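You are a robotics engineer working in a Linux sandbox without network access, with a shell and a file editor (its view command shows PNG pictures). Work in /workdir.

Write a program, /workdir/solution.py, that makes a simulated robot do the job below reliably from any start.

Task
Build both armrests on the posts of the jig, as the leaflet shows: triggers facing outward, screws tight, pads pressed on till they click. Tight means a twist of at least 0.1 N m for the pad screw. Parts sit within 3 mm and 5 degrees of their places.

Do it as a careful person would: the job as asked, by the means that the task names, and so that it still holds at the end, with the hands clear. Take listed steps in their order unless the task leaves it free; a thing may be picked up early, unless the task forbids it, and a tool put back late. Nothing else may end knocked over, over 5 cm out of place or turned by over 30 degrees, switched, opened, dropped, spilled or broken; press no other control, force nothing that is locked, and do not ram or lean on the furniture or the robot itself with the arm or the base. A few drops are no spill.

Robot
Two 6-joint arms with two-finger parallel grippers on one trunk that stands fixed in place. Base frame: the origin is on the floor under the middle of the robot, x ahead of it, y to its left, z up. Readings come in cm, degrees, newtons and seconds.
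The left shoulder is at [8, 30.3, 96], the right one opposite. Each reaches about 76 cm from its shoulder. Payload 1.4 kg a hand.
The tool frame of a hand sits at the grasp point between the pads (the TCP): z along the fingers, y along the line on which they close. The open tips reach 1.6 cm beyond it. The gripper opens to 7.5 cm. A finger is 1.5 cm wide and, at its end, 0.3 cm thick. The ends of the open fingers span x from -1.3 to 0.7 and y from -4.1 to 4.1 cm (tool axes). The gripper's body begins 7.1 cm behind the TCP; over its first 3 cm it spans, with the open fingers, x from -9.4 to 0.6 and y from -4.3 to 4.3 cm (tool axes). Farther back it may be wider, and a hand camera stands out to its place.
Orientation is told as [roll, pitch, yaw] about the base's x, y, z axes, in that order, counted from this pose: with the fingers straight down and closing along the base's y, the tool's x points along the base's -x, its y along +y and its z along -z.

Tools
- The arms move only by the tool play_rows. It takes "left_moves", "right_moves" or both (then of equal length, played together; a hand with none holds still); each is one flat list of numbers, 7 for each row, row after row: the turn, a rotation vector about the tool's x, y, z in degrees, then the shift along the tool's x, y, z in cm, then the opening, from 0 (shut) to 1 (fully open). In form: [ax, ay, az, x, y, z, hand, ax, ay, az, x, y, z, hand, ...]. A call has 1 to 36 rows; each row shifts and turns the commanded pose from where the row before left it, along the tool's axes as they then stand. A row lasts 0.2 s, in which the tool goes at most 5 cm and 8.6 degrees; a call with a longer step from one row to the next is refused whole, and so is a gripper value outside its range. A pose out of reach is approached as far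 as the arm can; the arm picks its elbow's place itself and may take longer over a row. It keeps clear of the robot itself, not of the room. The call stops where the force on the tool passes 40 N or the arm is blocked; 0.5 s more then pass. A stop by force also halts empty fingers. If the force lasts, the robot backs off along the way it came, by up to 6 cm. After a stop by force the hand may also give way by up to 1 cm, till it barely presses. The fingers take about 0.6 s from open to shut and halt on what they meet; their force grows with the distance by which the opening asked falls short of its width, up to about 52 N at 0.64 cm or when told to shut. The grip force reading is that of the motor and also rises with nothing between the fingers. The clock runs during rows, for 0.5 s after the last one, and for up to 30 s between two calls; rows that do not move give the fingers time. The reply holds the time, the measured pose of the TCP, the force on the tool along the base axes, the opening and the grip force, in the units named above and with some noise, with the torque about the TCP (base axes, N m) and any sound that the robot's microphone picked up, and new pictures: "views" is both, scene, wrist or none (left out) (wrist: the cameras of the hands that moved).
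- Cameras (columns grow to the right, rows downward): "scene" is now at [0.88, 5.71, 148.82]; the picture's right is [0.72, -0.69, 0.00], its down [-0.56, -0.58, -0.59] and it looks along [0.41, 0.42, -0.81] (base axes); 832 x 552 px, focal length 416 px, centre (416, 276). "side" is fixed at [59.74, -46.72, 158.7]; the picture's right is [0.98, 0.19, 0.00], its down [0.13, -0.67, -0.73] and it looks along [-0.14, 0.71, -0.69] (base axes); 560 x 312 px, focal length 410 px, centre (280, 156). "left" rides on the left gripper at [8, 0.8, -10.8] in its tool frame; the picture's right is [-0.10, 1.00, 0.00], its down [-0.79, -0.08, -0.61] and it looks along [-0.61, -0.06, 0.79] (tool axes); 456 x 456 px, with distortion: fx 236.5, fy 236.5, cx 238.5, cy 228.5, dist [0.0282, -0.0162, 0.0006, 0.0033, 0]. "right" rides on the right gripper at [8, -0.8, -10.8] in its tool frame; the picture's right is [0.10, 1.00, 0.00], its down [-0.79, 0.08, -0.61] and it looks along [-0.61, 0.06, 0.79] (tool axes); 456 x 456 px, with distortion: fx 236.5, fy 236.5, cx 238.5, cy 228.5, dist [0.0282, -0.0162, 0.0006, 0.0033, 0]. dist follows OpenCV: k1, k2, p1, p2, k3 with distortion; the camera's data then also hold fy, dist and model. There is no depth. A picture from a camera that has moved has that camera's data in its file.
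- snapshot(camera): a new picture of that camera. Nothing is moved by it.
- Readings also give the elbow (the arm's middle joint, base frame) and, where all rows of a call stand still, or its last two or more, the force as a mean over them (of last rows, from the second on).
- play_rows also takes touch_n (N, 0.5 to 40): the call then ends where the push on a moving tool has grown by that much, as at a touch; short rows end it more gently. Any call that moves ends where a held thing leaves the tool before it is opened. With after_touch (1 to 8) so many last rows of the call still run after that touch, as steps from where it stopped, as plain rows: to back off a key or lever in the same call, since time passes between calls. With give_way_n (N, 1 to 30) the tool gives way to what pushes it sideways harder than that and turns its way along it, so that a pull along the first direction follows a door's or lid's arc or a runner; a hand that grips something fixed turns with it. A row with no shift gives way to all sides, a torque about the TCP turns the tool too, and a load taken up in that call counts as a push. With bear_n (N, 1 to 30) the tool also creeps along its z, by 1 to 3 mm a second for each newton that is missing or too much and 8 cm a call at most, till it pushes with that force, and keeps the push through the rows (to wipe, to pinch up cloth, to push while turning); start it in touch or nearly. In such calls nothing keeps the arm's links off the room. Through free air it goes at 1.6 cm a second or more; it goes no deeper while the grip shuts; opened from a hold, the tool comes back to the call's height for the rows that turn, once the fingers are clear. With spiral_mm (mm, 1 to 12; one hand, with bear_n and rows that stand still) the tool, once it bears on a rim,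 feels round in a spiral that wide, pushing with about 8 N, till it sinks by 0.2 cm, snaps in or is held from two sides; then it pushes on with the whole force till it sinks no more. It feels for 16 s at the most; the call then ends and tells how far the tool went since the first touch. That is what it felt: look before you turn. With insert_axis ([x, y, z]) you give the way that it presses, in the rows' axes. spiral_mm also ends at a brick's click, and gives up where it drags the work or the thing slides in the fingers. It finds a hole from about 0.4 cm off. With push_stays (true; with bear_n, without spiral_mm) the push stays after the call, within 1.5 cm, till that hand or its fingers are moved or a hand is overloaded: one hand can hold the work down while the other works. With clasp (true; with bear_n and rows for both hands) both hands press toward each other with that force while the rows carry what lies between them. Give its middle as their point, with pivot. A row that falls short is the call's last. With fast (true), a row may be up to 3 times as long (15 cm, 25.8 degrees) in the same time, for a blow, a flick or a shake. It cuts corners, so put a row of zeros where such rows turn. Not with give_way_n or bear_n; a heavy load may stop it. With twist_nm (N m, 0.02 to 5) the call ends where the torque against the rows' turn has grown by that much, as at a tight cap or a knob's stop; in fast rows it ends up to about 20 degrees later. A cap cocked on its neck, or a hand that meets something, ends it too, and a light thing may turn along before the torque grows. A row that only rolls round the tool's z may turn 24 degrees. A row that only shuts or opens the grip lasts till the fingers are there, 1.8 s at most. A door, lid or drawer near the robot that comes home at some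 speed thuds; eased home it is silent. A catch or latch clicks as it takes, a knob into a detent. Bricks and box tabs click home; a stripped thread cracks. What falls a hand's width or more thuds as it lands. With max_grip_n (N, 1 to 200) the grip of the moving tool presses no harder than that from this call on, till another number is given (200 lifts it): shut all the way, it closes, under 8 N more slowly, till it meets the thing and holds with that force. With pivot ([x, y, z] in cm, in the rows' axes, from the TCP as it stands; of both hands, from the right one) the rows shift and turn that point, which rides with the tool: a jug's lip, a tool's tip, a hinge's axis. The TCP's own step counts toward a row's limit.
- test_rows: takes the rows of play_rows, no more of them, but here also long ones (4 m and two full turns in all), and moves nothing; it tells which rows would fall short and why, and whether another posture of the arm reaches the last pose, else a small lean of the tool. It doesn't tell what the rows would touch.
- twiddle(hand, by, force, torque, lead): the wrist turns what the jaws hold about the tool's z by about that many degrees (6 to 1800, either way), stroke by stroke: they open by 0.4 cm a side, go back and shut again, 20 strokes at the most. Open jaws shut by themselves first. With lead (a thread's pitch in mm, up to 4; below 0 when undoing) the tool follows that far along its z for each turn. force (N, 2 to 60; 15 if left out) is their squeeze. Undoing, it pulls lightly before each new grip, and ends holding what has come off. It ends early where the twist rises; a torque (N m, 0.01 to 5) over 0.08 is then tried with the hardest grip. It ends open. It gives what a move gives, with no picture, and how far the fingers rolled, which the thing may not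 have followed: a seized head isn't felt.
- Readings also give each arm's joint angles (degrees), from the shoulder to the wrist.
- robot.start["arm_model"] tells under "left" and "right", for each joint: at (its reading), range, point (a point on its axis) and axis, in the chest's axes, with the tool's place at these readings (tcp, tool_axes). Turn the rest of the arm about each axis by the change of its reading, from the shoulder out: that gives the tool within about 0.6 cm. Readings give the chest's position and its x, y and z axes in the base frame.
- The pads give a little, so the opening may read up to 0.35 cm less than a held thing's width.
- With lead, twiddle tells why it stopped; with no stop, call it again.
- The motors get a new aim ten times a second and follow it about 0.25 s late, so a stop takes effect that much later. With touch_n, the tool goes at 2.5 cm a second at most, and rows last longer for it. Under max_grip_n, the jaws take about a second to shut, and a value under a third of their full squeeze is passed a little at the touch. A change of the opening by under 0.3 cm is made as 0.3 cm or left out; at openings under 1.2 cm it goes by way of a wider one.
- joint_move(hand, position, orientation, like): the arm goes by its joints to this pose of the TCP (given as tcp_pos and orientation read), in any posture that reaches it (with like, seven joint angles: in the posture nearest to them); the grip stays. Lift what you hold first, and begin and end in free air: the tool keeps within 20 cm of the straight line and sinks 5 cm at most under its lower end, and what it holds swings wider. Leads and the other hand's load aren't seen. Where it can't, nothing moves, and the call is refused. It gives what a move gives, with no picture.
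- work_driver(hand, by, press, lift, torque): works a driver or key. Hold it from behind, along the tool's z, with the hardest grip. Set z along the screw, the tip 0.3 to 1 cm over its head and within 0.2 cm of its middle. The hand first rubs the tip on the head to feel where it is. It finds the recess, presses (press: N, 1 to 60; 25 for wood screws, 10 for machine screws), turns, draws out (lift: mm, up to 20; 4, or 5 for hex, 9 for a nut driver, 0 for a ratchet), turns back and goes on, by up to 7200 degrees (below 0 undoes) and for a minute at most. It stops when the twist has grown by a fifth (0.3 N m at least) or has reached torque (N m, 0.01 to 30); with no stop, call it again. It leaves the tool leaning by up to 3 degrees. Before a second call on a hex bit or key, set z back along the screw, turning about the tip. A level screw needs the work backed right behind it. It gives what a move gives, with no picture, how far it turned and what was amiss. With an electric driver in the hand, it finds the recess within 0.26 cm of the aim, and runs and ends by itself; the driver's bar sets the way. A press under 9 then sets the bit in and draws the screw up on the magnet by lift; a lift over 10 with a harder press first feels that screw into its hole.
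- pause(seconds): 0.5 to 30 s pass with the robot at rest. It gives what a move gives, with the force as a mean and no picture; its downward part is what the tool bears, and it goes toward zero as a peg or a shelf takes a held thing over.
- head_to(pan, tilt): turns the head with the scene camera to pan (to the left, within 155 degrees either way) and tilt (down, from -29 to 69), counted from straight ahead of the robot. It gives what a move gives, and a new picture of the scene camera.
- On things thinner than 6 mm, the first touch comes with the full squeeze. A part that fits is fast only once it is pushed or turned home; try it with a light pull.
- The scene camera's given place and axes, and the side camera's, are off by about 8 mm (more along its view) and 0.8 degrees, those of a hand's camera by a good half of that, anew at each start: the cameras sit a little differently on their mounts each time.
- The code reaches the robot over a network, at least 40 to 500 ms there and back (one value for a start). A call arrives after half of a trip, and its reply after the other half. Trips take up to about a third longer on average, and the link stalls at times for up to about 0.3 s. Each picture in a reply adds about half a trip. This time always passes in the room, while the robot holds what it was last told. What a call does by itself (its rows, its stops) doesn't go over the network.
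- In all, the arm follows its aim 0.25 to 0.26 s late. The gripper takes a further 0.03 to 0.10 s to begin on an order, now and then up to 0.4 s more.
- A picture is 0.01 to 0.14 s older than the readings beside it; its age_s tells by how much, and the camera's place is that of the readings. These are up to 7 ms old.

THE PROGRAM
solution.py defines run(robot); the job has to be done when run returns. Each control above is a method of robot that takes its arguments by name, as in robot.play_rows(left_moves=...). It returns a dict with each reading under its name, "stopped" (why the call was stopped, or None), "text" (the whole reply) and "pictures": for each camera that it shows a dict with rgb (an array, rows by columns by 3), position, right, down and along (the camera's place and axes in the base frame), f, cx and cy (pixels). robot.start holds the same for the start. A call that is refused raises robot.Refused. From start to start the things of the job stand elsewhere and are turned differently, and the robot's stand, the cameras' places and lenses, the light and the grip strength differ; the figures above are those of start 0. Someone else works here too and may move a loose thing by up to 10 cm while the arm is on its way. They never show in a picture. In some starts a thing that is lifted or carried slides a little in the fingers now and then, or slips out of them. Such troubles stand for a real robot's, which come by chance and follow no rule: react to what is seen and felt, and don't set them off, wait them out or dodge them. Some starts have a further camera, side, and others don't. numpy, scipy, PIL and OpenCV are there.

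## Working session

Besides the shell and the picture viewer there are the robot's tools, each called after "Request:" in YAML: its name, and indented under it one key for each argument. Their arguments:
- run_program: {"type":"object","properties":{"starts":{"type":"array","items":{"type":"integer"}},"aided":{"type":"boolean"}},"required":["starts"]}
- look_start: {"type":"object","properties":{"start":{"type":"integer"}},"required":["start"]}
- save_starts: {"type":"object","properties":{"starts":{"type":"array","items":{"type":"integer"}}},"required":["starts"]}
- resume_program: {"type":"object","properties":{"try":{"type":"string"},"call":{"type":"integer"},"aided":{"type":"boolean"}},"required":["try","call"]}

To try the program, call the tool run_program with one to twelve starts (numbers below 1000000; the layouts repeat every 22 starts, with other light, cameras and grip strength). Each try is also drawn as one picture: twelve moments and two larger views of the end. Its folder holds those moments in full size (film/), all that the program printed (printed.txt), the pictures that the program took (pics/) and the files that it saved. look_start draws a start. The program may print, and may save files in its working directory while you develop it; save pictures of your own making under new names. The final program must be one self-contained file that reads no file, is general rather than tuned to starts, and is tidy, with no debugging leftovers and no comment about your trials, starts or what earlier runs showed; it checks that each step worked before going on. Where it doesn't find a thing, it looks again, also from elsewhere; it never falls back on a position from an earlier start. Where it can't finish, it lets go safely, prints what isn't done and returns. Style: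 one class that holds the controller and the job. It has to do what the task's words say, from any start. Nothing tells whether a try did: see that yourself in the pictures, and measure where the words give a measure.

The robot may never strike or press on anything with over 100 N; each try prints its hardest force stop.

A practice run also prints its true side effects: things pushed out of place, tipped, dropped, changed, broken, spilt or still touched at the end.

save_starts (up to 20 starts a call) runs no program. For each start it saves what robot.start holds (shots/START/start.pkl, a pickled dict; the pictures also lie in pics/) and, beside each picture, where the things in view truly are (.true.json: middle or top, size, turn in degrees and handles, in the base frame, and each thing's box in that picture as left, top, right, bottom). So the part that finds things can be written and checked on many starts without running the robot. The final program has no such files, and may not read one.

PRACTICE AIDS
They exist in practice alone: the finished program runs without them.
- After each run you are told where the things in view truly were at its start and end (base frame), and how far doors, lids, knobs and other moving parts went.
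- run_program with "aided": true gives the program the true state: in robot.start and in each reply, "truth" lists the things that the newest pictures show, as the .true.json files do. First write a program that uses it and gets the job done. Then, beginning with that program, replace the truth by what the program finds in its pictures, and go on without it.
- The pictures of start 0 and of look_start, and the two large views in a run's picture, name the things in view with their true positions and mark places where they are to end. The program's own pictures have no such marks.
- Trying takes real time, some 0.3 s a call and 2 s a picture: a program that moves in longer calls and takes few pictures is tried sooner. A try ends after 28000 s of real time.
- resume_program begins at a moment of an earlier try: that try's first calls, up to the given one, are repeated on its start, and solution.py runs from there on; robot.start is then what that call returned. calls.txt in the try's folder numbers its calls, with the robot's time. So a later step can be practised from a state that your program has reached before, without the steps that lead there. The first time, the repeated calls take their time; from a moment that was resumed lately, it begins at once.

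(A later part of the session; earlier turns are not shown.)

View /workdir/runs/096_start202/film.png

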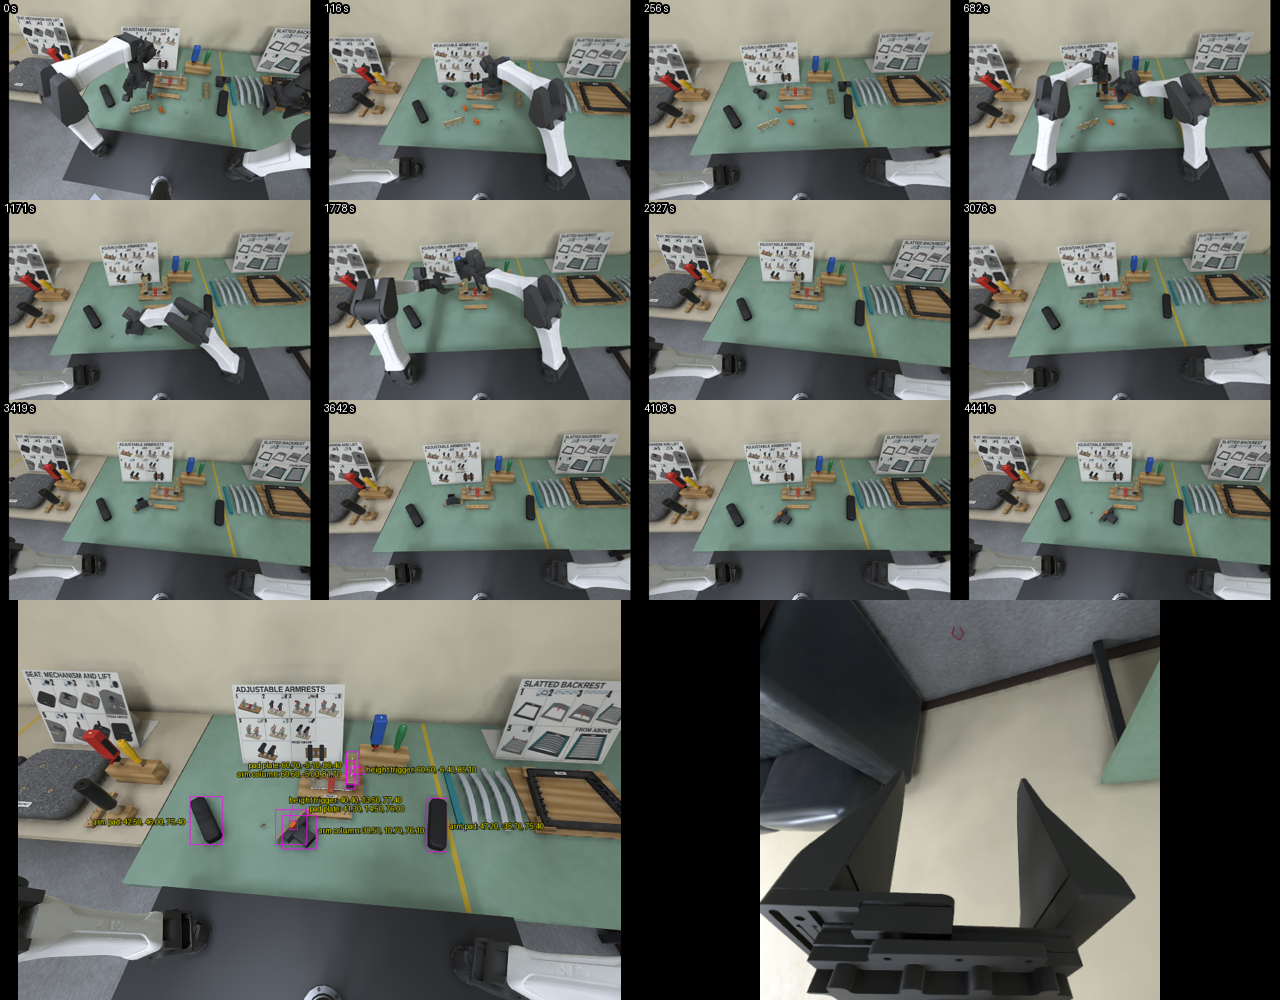

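```bash
cd /workdir; ls runs/096_start202 runs/096_start202/film; ls runs/096_start202/pics | wc -l; ls runs/096_start202/pics | tail -3; head -c 1200 runs/096_start202/calls.txt; echo; wc runs/096_start202/calls.txt; grep -n -i "stop\|heard\|click" runs/096_start202/calls.txt | cut -c1-200 | head -40
```

```text
runs/096_start202:
calls.txt
film
film.png
pics
printed.txt
solution.py

runs/096_start202/film:
00_0s.png
01_116s.png
02_256s.png
03_682s.png
04_1171s.png
05_1778s.png
06_2327s.png
07_3076s.png
08_3419s.png
09_3642s.png
10_4108s.png
11_4441s.png
1032
987_right.png
988_left.json
988_left.png
1 5.8 s play_rows
2 10.2 s play_rows
3 11.3 s head_to
4 12.6 s head_to
5 20.9 s play_rows
6 22.5 s play_rows
7 24.1 s pause
8 24.2 s snapshot
9 28.0 s play_rows
10 31.4 s play_rows
11 36.6 s play_rows
12 40.5 s play_rows
13 44.9 s play_rows
14 50.1 s play_rows
15 53.9 s play_rows
16 58.0 s play_rows
17 62.2 s play_rows
18 69.4 s play_rows
19 77.1 s play_rows
20 80.4 s play_rows
21 83.7 s play_rows
22 87.8 s play_rows
23 92.6 s play_rows
24 95.6 s play_rows
25 100.2 s play_rows
26 103.2 s play_rows
27 108.3 s play_rows
28 113.1 s play_rows
29 115.9 s play_rows
30 123.2 s play_rows
31 124.3 s head_to
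32 134.9 s play_rows
33 141.6 s play_rows
34 148.1 s play_rows
35 149.7 s pause
36 149.8 s snapshot
37 156.4 s play_rows
38 162.6 s play_rows
39 166.7 s play_rows
40 173.0 s play_rows
41 179.7 s play_rows
42 186.6 s play_rows
43 192.4 s play_rows
44 198.3 s play_rows
45 206.2 s play_rows
46 207.0 s play_rows
47 208.7 s pause
48 208.8 s snapshot
49 216.9 s play_rows
50 224.8 s play_rows
51 225.6 s play_rows
52 233.6 s play_rows
53 239.8 s play_rows
54 246.9 s play_rows
55 251.3 s play_rows
56 255.8 s play_rows
57 263.1 s play_rows
58 264.7 s pause
59 264.8 s snapshot
60 269.7 s play_rows

 1479  5916 33430 runs/096_start202/calls.txt
```

```bash
cd /workdir && awk '$2>1550 && $2<3100 {c=substr($4,1,2); if(c=="pl")c="."; else if(c=="pa")c="P"; else if(c=="sn")c="s"; else c="H"; if(NR%20==0)printf "\n%d(%ds) ",$1,$2; printf "%s",c}' runs/096_start202/calls.txt; echo; ls runs/096_start202/pics | grep png | sort -n | tr '\n' ' ' | cut -c1-200; cat runs/096_start202/pics/988_left.json | head -c 600; cat sheet.py
```

```text
..ss.....ss.ss.ss.
560(1585s) ss.ss.ss...ss..ss..s
580(1622s) s.ss.ss.............
600(1693s) ..........ss....ss..
620(1738s) ss..ss..P.P.P..ss...
640(1768s) ss.ss.ss..ss....ss..
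660(1794s) P..ss...ss...ss...ss
680(1822s) ..P..ss...ss...ss..s
700(1851s) s..P..ss...ss..ss..s
720(1888s) s.......ss...ss...ss
740(1919s) ...ss......ss....ss.
760(1950s) .ss...ss...ss.......
780(1983s) .......Ps.H.........
800(2057s) ..........ss.ss.ss.s
820(2096s) s..P..ss....ss....ss
840(2140s) ....ss.ss...ss...ss.
860(2166s) ss..P..ss...ss..ss..
880(2197s) .ss..ss..P..ss...ss.
900(2232s) ..ss.ss.ss.....ss...
920(2258s) ss..ss..............
940(2318s) ..H.................
960(2377s) ...ss.....ss....ss.s
980(2415s) s.ss.ss..P..ss...ss.
1000(2442s) ss.ss..P.P.P.P.P.P..
1020(2472s) P.P.P.P.P.P.P.P.P.P.
1040(2506s) P.P..ss...ss.....ss.
1060(2542s) ...ss..ss.ss..ss..P.
1080(2570s) P.P.P.P.P.P...P..P.P
1100(2603s) .P..P..ss.....ss...s
1120(2642s) s...................
1140(2710s) ...............H....
1160(2806s) ..........Ps........
1180(2914s) .............Ps.....
1200(3025s) ..Ps.....Ps.....
000_left.png 000_right.png 000_scene.png 000_side.png 004_scene.png 005_scene.png 008_left.png 010_left.png 011_left.png 013_left.png 014_left.png 016_left.png 017_left.png 019_left.png 021_left.png 0
{"position": [64.85, 12.38, 99.45], "right": [0.0822, -0.2248, 0.9709], "down": [-0.9958, -0.0589, 0.0706], "along": [0.0413, -0.9726, -0.2287], "f": 236.5, "cx": 238.5, "cy": 228.5, "fy": 236.5, "dist": [0.0282, -0.0162, 0.0006, 0.0033, 0], "model": "radial", "age_s": 0.094}import sys,cv2,numpy as np
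def sheet(files,out,cols=2,scale=1.0):
    ims=[cv2.imread(f) for f in files]
    ims=[cv2.resize(i,None,fx=scale,fy=scale,interpolation=cv2.INTER_AREA if scale<1 else cv2.INTER_CUBIC) for i in ims]
    h=max(i.shape[0] for i in ims); w=max(i.shape[1] for i in ims)
    rows=(len(ims)+cols-1)//cols
    S=np.zeros((h*rows,w*cols,3),np.uint8)
    for k,(i,f) in enumerate(zip(ims,files)):
        r,c=divmod(k,cols); S[r*h:r*h+i.shape[0],c*w:c*w+i.shape[1]]=i
        cv2.putText(S,'/'.join(f.split('/')[-3:]).replace('/pics',''),(c*w+3,r*h+14),0,0.45,(0,255,255),1)
    cv2.imwrite(out,S)
if __name__=='__main__':
    sheet(sys.argv[4:],sys.argv[1],int(sys.argv[2]),float(sys.argv[3]))
```

```bash
cd /workdir && P=runs/096_start202/pics; ls $P | grep png | awk -F_ '$1>=610 && $1<=712' | sort -n | tr '\n' ' '; python3 - <<'E'
import glob,json,cv2,numpy as np,os
P='runs/096_start202/pics/'
def crop(f,pt,half=70,size=300):
    d=json.load(open(f[:-3]+'json'));v=np.array(pt)-d['position'];z=v@d['along'];u=d['cx']+d['f']*(v@d['right'])/z;w=d['cy']+d['f']*(v@d['down'])/z
    s=size/2/half;im=cv2.warpAffine(cv2.imread(f),np.array([[s,0,size/2-s*u],[0,s,size/2-s*w]]),(size,size),flags=cv2.INTER_CUBIC)
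    im=(255*(im/255.)**.75).astype(np.uint8);cv2.putText(im,os.path.basename(f)[:-4],(3,14),0,.5,(0,255,255),1);return im
F=sorted([f for f in glob.glob(P+'*_left.png') if 612<=int(os.path.basename(f).split('_')[0])<=722],key=lambda f:int(os.path.basename(f).split('_')[0]))
ims=[crop(f,[60.6,9,86.5],110,260) for f in F]
while len(ims)%6: ims.append(0*ims[0])
cv2.imwrite('v/s202a.png',np.vstack([np.hstack(ims[k:k+6]) for k in range(0,len(ims),6)]))
E
```

```text
610_left.png 611_right.png 613_left.png 614_right.png 616_left.png 617_right.png 619_left.png 620_right.png 622_left.png 624_right.png 628_left.png 629_right.png 632_left.png 633_right.png 636_left.png 637_right.png 639_left.png 640_right.png 642_left.png 643_right.png 649_left.png 653_right.png 668_right.png 669_left.png 674_right.png 675_left.png 678_right.png 679_left.png 682_right.png 683_left.png 693_right.png 694_left.png 698_right.png 699_left.png 701_right.png 702_left.png 704_right.png 705_left.png 709_right.png 710_left.png 
```

View /workdir/v/s202a.png

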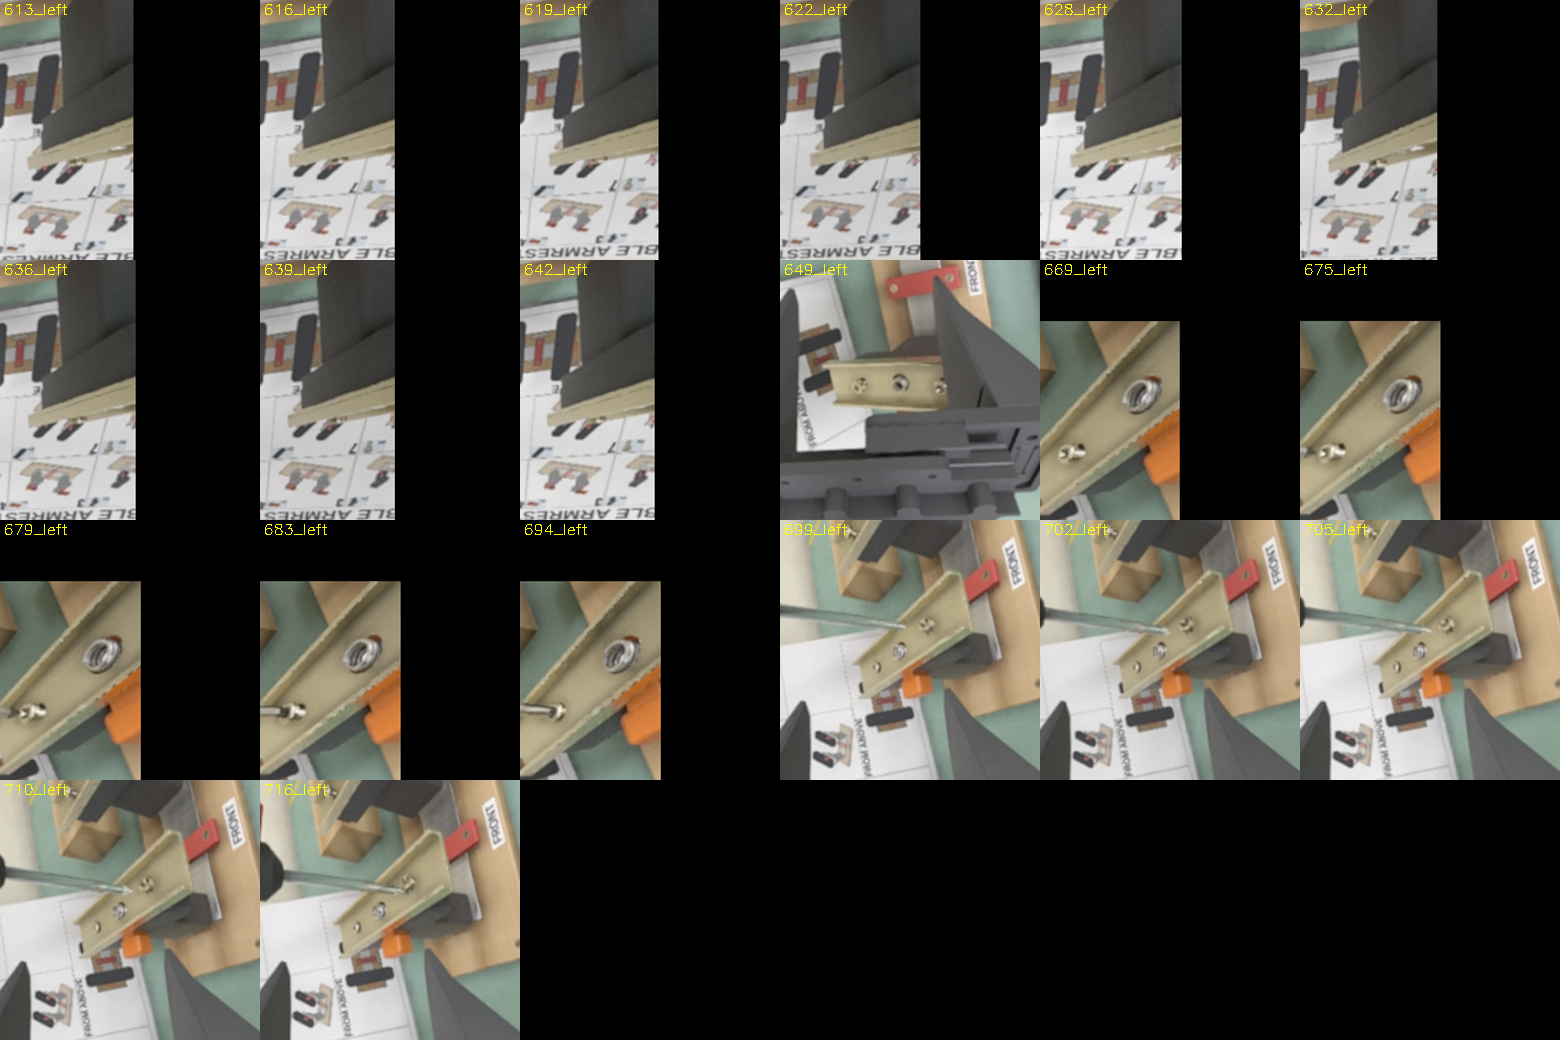

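```bash
cd /workdir && cat > cs.py <<'E'
import glob,json,cv2,numpy as np,os,sys
def crop(f,pt,cm,size):
    d=json.load(open(f[:-3]+'json'));v=np.array(pt)-d['position'];z=v@d['along'];u=d['cx']+d['f']*(v@d['right'])/z;w=d['cy']+d['f']*(v@d['down'])/z
    half=cm*d['f']/abs(z);s=size/2/half;im=cv2.warpAffine(cv2.imread(f),np.array([[s,0,size/2-s*u],[0,s,size/2-s*w]]),(size,size),flags=cv2.INTER_CUBIC)
    im=(255*(im/255.)**.75).astype(np.uint8);cv2.putText(im,os.path.basename(f)[:-4],(3,14),0,.5,(0,255,255),1);return im
def num(f): return int(os.path.basename(f).split('_')[0])
def go(run,cam,a,b,pt,cm,out,cols=6,size=250,step=1):
    F=sorted([f for f in glob.glob('runs/%s/pics/*_%s.png'%(run,cam)) if a<=num(f)<=b],key=num)[::step]
    ims=[crop(f,pt,cm,size) for f in F]
    while len(ims)%cols: ims.append(0*ims[0])
    cv2.imwrite(out,np.vstack([np.hstack(ims[k:k+cols]) for k in range(0,len(ims),cols)]));print(len(F))
E
python3 -c "
from cs import *
go('096_start202','left',699,790,[57,9,86.5],3.6,'v/s202b.png',6,240)"
```

```text
18
```

View /workdir/v/s202b.png

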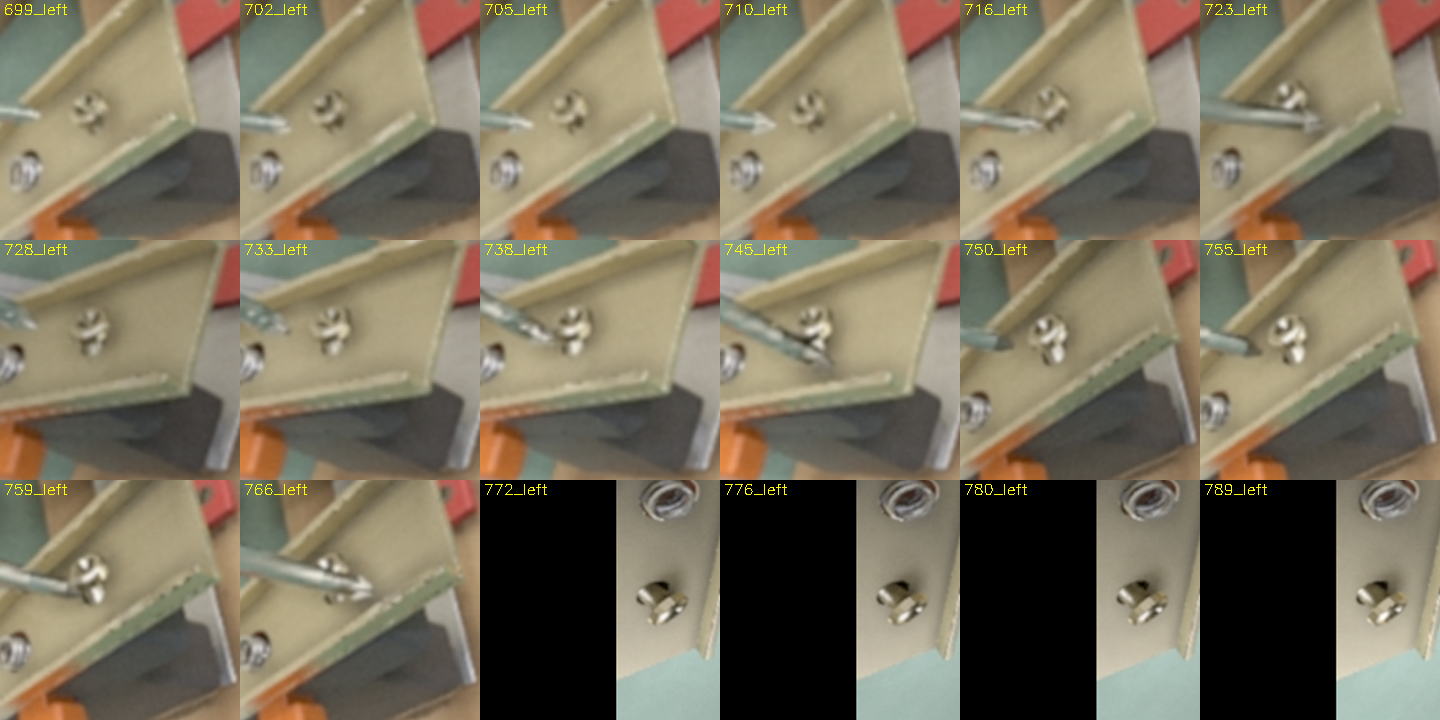

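```bash
cd /workdir && python3 - <<'E'
from cs import *
pt=np.array([57,9,86.5]);L=[]
for f in sorted(glob.glob('runs/096_start202/pics/*_left.png')+glob.glob('runs/096_start202/pics/*_right.png'),key=num):
    if not 430<num(f)<700: continue
    d=json.load(open(f[:-3]+'json'));v=pt-d['position'];z=v@d['along'];u=d['cx']+d['f']*(v@d['right'])/z;w=d['cy']+d['f']*(v@d['down'])/z
    if z>0 and 15<u<440 and 15<w<340 and np.linalg.norm(v)<26 and -v[2]/np.linalg.norm(v)>0.45: L.append(f)
print([os.path.basename(f)[:-4] for f in L])
L=L[-30:]
ims=[crop(f,pt,3.2,240) for f in L]
while len(ims)%6: ims.append(0*ims[0])
cv2.imwrite('v/s202c.png',np.vstack([np.hstack(ims[k:k+6]) for k in range(0,len(ims),6)]))
E
```

```text
['495_left', '552_left', '580_left', '649_left', '699_left']
```

View /workdir/v/s202c.png

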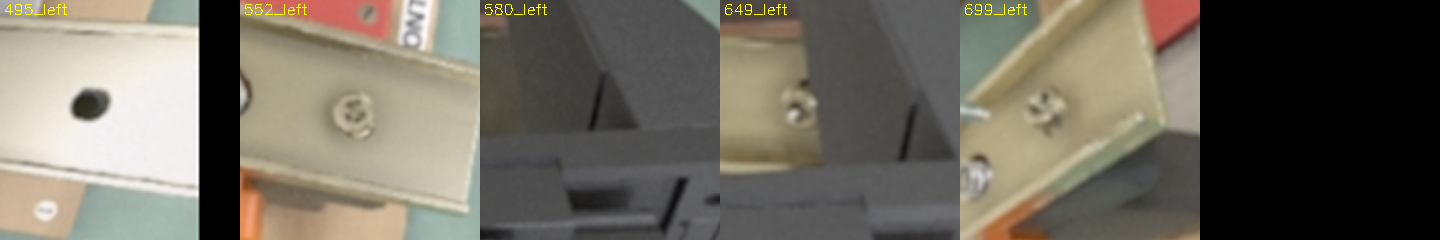

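```bash
cd /workdir && P=runs/096_start202/pics; ls $P | grep png | awk -F_ '$1>=490 && $1<=655' | sort -n | tr '\n' ' '; python3 sheet.py v/s202d.png 3 1.15 $P/552_left.png $P/649_left.png $P/639_left.png $P/640_right.png $P/642_left.png $P/643_right.png
```

```text
495_left.png 496_left.png 499_left.png 516_left.png 517_right.png 521_left.png 522_right.png 528_left.png 529_right.png 532_left.png 533_right.png 538_left.png 539_right.png 552_left.png 553_left.png 554_left.png 565_left.png 566_right.png 569_left.png 570_right.png 573_left.png 574_right.png 580_left.png 581_left.png 582_left.png 600_left.png 601_right.png 607_left.png 608_right.png 610_left.png 611_right.png 613_left.png 614_right.png 616_left.png 617_right.png 619_left.png 620_right.png 622_left.png 624_right.png 628_left.png 629_right.png 632_left.png 633_right.png 636_left.png 637_right.png 639_left.png 640_right.png 642_left.png 643_right.png 649_left.png 653_right.png 
```

View /workdir/v/s202d.png

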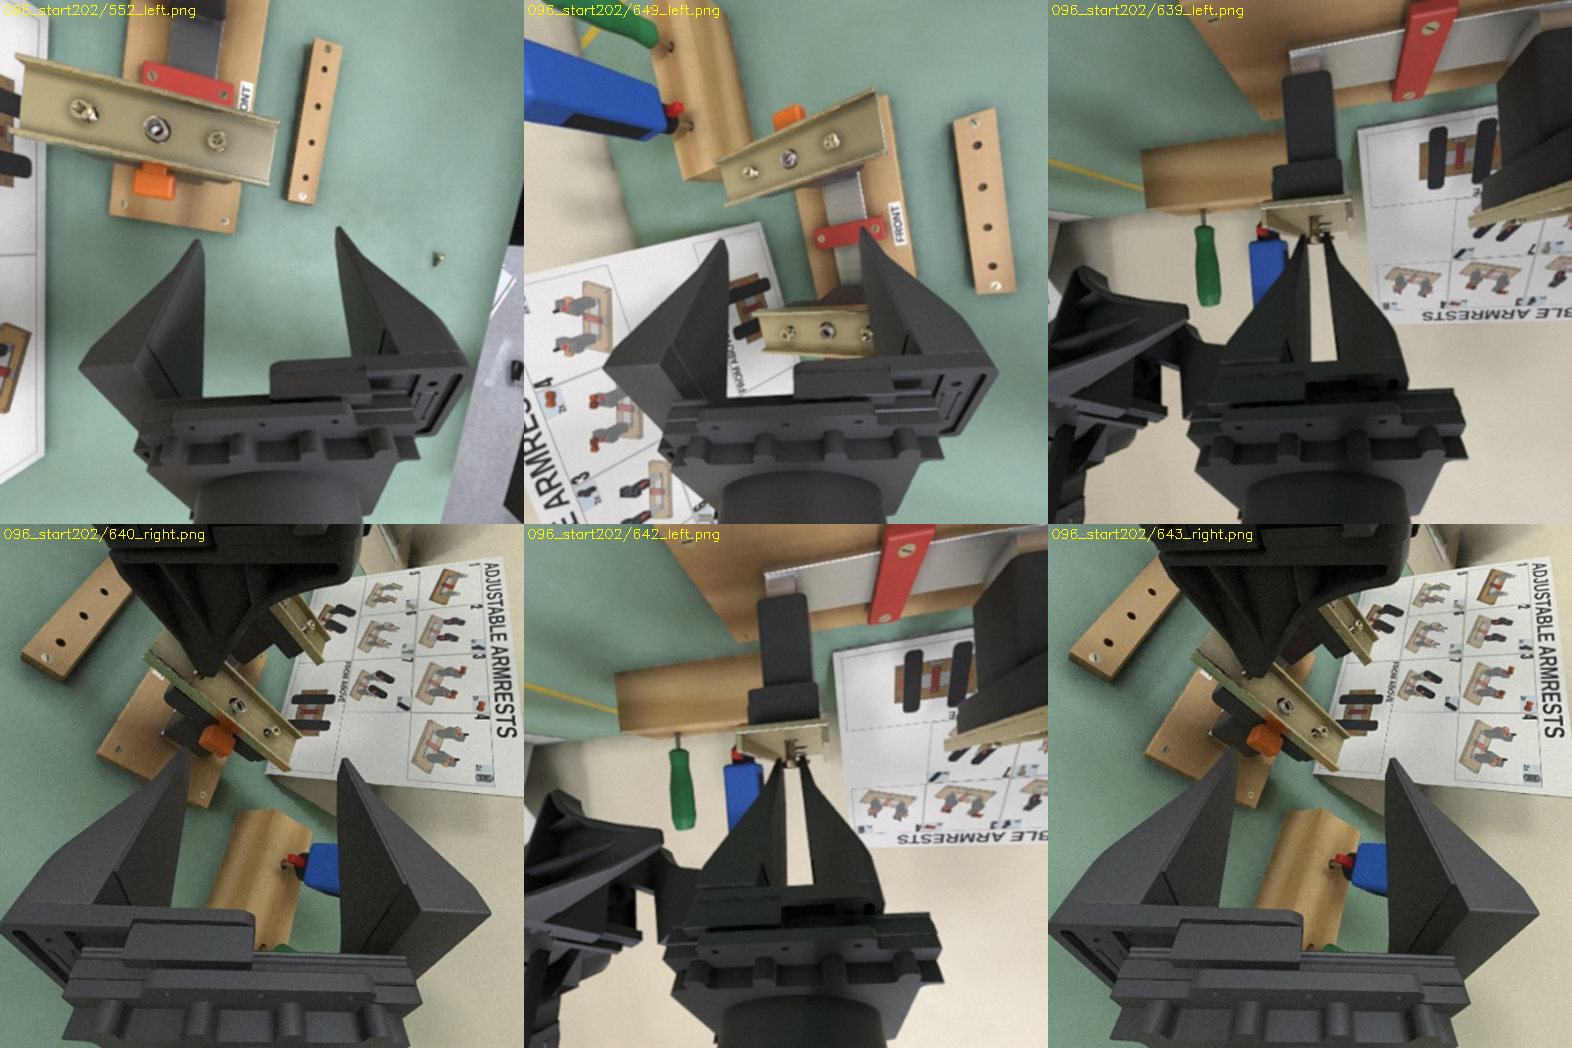

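```bash
cd /workdir && P=runs/096_start202/pics; ls $P | grep png | awk -F_ '$1>=790' | sort -n | grep -v right | tr '\n' ' ' | sed 's/.png//g'; python3 -c "
from cs import *
go('096_start202','left',1040,1215,[57.5,9,86.5],6,'v/s202b.png',6,250)"
```

```text
794_left 799_left 804_left 812_left 818_left 822_left 827_left 832_left 847_left 849_left 851_scene 872_left 875_left 878_left 881_left 888_left 894_left 901_left 907_left 910_left 915_left 920_left 923_left 930_left 935_left 939_left 944_left 948_left 955_left 960_left 965_left 968_left 971_left 979_left 984_left 988_left 1003_left 1005_scene 1027_left 1034_left 1040_left 1043_left 1046_left 1049_left 1056_left 1061_left 1064_left 1067_left 1110_left 1115_left 1122_left 1128_left 1132_left 1135_left 1139_left 1173_left 1180_left 1185_left 1204_left 1205_left 1206_left 1207_left 1221_scene 1222_left 1223_left 1227_left 1228_left 1229_left 1230_left 1234_left 1235_left 1237_left 1241_left 1247_left 1253_left 1257_left 1258_left 1259_left 1261_left 1262_left 1267_left 1268_left 1270_left 1275_left 1277_left 1284_left 1290_scene 1291_left 1292_left 1296_scene 1297_left 1299_left 1303_left 1305_left 1310_left 1311_left 1313_left 1314_left 1320_left 1328_left 1334_left 1336_left 1337_left 1338_left 1339_left 1351_left 1352_left 1354_scene 1355_left 1356_left 1358_left 1360_scene 1361_left 1362_left 1363_left 1374_left 1376_scene 1377_left 1386_scene 1387_left 1388_left 1390_left 1392_scene 1393_left 1394_left 1395_left 1401_left 1405_left 1410_left 1411_left 1413_left 1414_left 1420_left 1422_left 1427_left 1429_left 1430_left 1431_left 1432_left 1434_left 1436_left 1444_left 1451_left 1452_left 1453_left 1454_left 1467_left 1469_scene 1471_left 1485_left 1487_scene 1488_left 1490_left 1502_left 1503_left 1514_left 1515_left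 1526_left 1529_scene 1530_left 1550_scene 22
```

View /workdir/v/s202b.png

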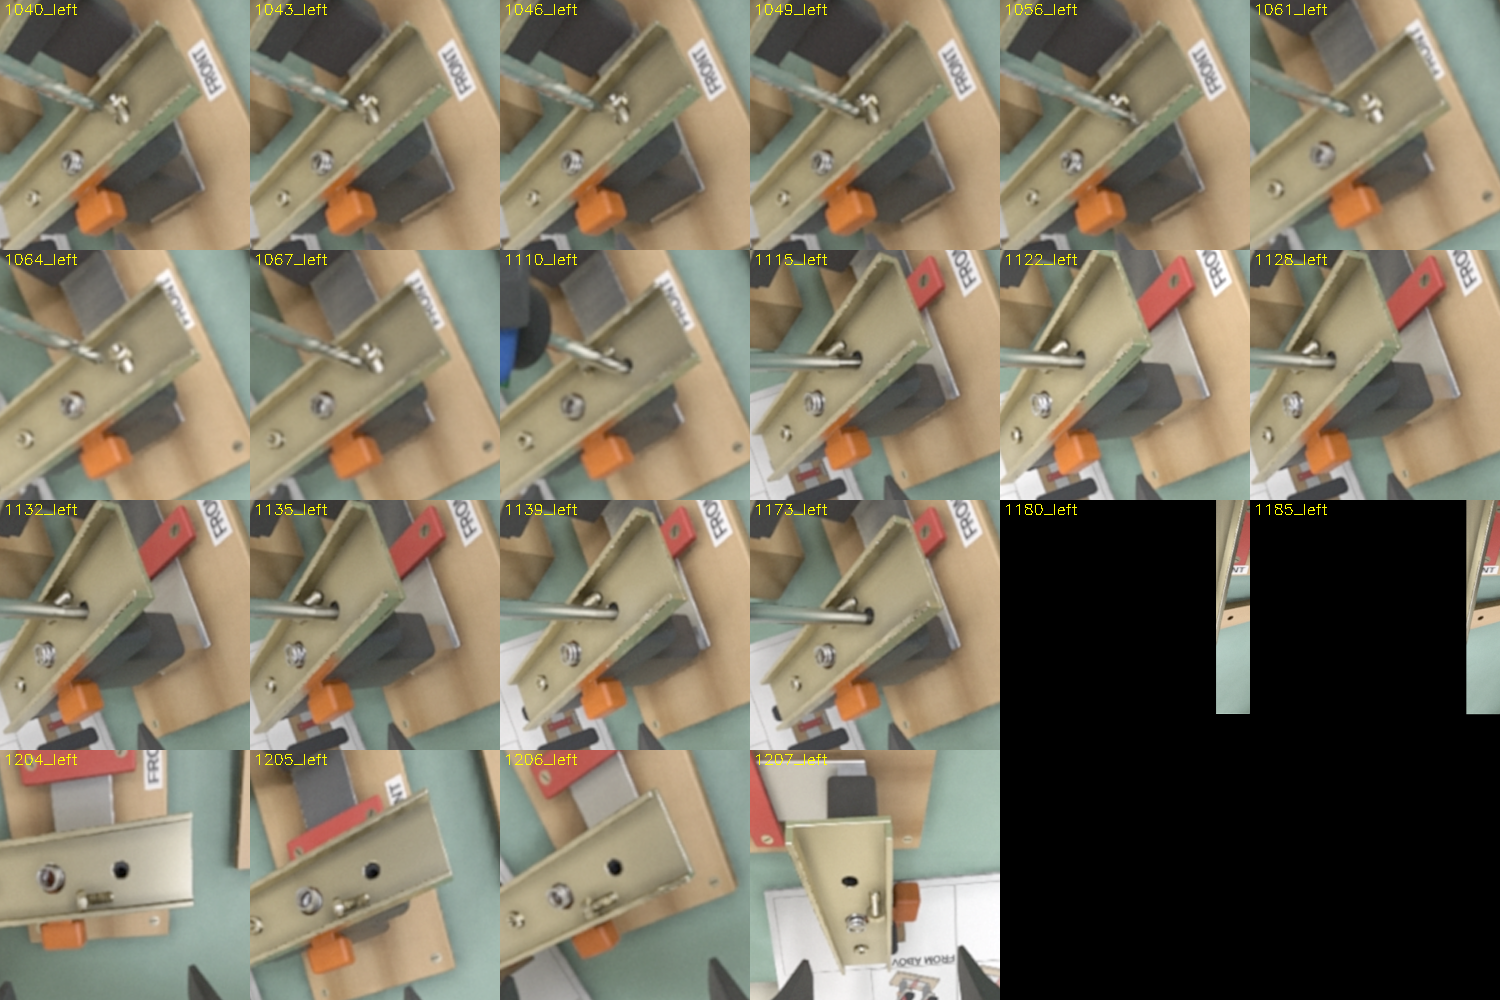

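```bash
cd /workdir && P=runs/096_start202/pics; ls $P | grep png | awk -F_ '$1>=1186 && $1<=1262' | sort -n | tr '\n' ' '; python3 sheet.py v/s202d.png 4 0.8 $P/847_left.png $P/849_left.png $P/1003_left.png $P/1204_left.png $P/1207_left.png $P/1222_left.png $P/1223_left.png $P/1227_left.png $P/1228_left.png $P/1229_left.png $P/1230_left.png $P/1234_left.png; python3 - <<'E'
import cv2,numpy as np
P='runs/096_start202/'
ims=[cv2.resize(cv2.imread(P+f)[170:400,230:560],None,fx=1.6,fy=1.6) for f in('pics/1005_scene.png','pics/1221_scene.png','pics/1290_scene.png')]
cv2.imwrite('v/s202e.png',np.hstack(ims))
E
awk '$1>=1120 && $1<=1162' runs/096_start202/calls.txt | tr '\n' ';'
```

```text
1204_left.png 1205_left.png 1206_left.png 1207_left.png 1221_scene.png 1222_left.png 1223_left.png 1225_right.png 1227_left.png 1228_left.png 1229_left.png 1230_left.png 1232_right.png 1234_left.png 1235_left.png 1237_left.png 1239_right.png 1241_left.png 1243_right.png 1247_left.png 1249_right.png 1250_right.png 1251_right.png 1253_left.png 1255_right.png 1257_left.png 1258_left.png 1259_left.png 1261_left.png 1262_left.png 1120 2642.6 s snapshot;1121 2645.1 s play_rows;1122 2646.9 s play_rows;1123 2648.7 s play_rows;1124 2650.5 s play_rows;1125 2653.3 s play_rows;1126 2656.1 s play_rows;1127 2658.9 s play_rows;1128 2661.7 s play_rows;1129 2664.5 s play_rows;1130 2667.3 s play_rows;1131 2670.1 s play_rows;1132 2672.7 s play_rows;1133 2674.9 s play_rows;1134 2676.3 s play_rows;1135 2679.7 s play_rows;1136 2688.1 s play_rows;1137 2690.2 s play_rows;1138 2698.8 s play_rows;1139 2706.6 s play_rows;1140 2710.1 s play_rows;1141 2713.8 s play_rows;1142 2726.2 s play_rows;1143 2728.2 s play_rows;1144 2730.8 s play_rows;1145 2733.0 s play_rows;1146 2739.0 s play_rows;1147 2741.8 s play_rows;1148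 2749.3 s play_rows;1149 2751.9 s play_rows;1150 2754.1 s play_rows;1151 2755.9 s play_rows;1152 2757.1 s play_rows;1153 2759.5 s play_rows;1154 2767.0 s play_rows;1155 2768.2 s head_to;1156 2779.3 s play_rows;1157 2783.4 s play_rows;1158 2791.3 s play_rows;1159 2798.9 s play_rows;1160 2806.9 s play_rows;1161 2813.8 s play_rows;1162 2818.2 s play_rows;
```

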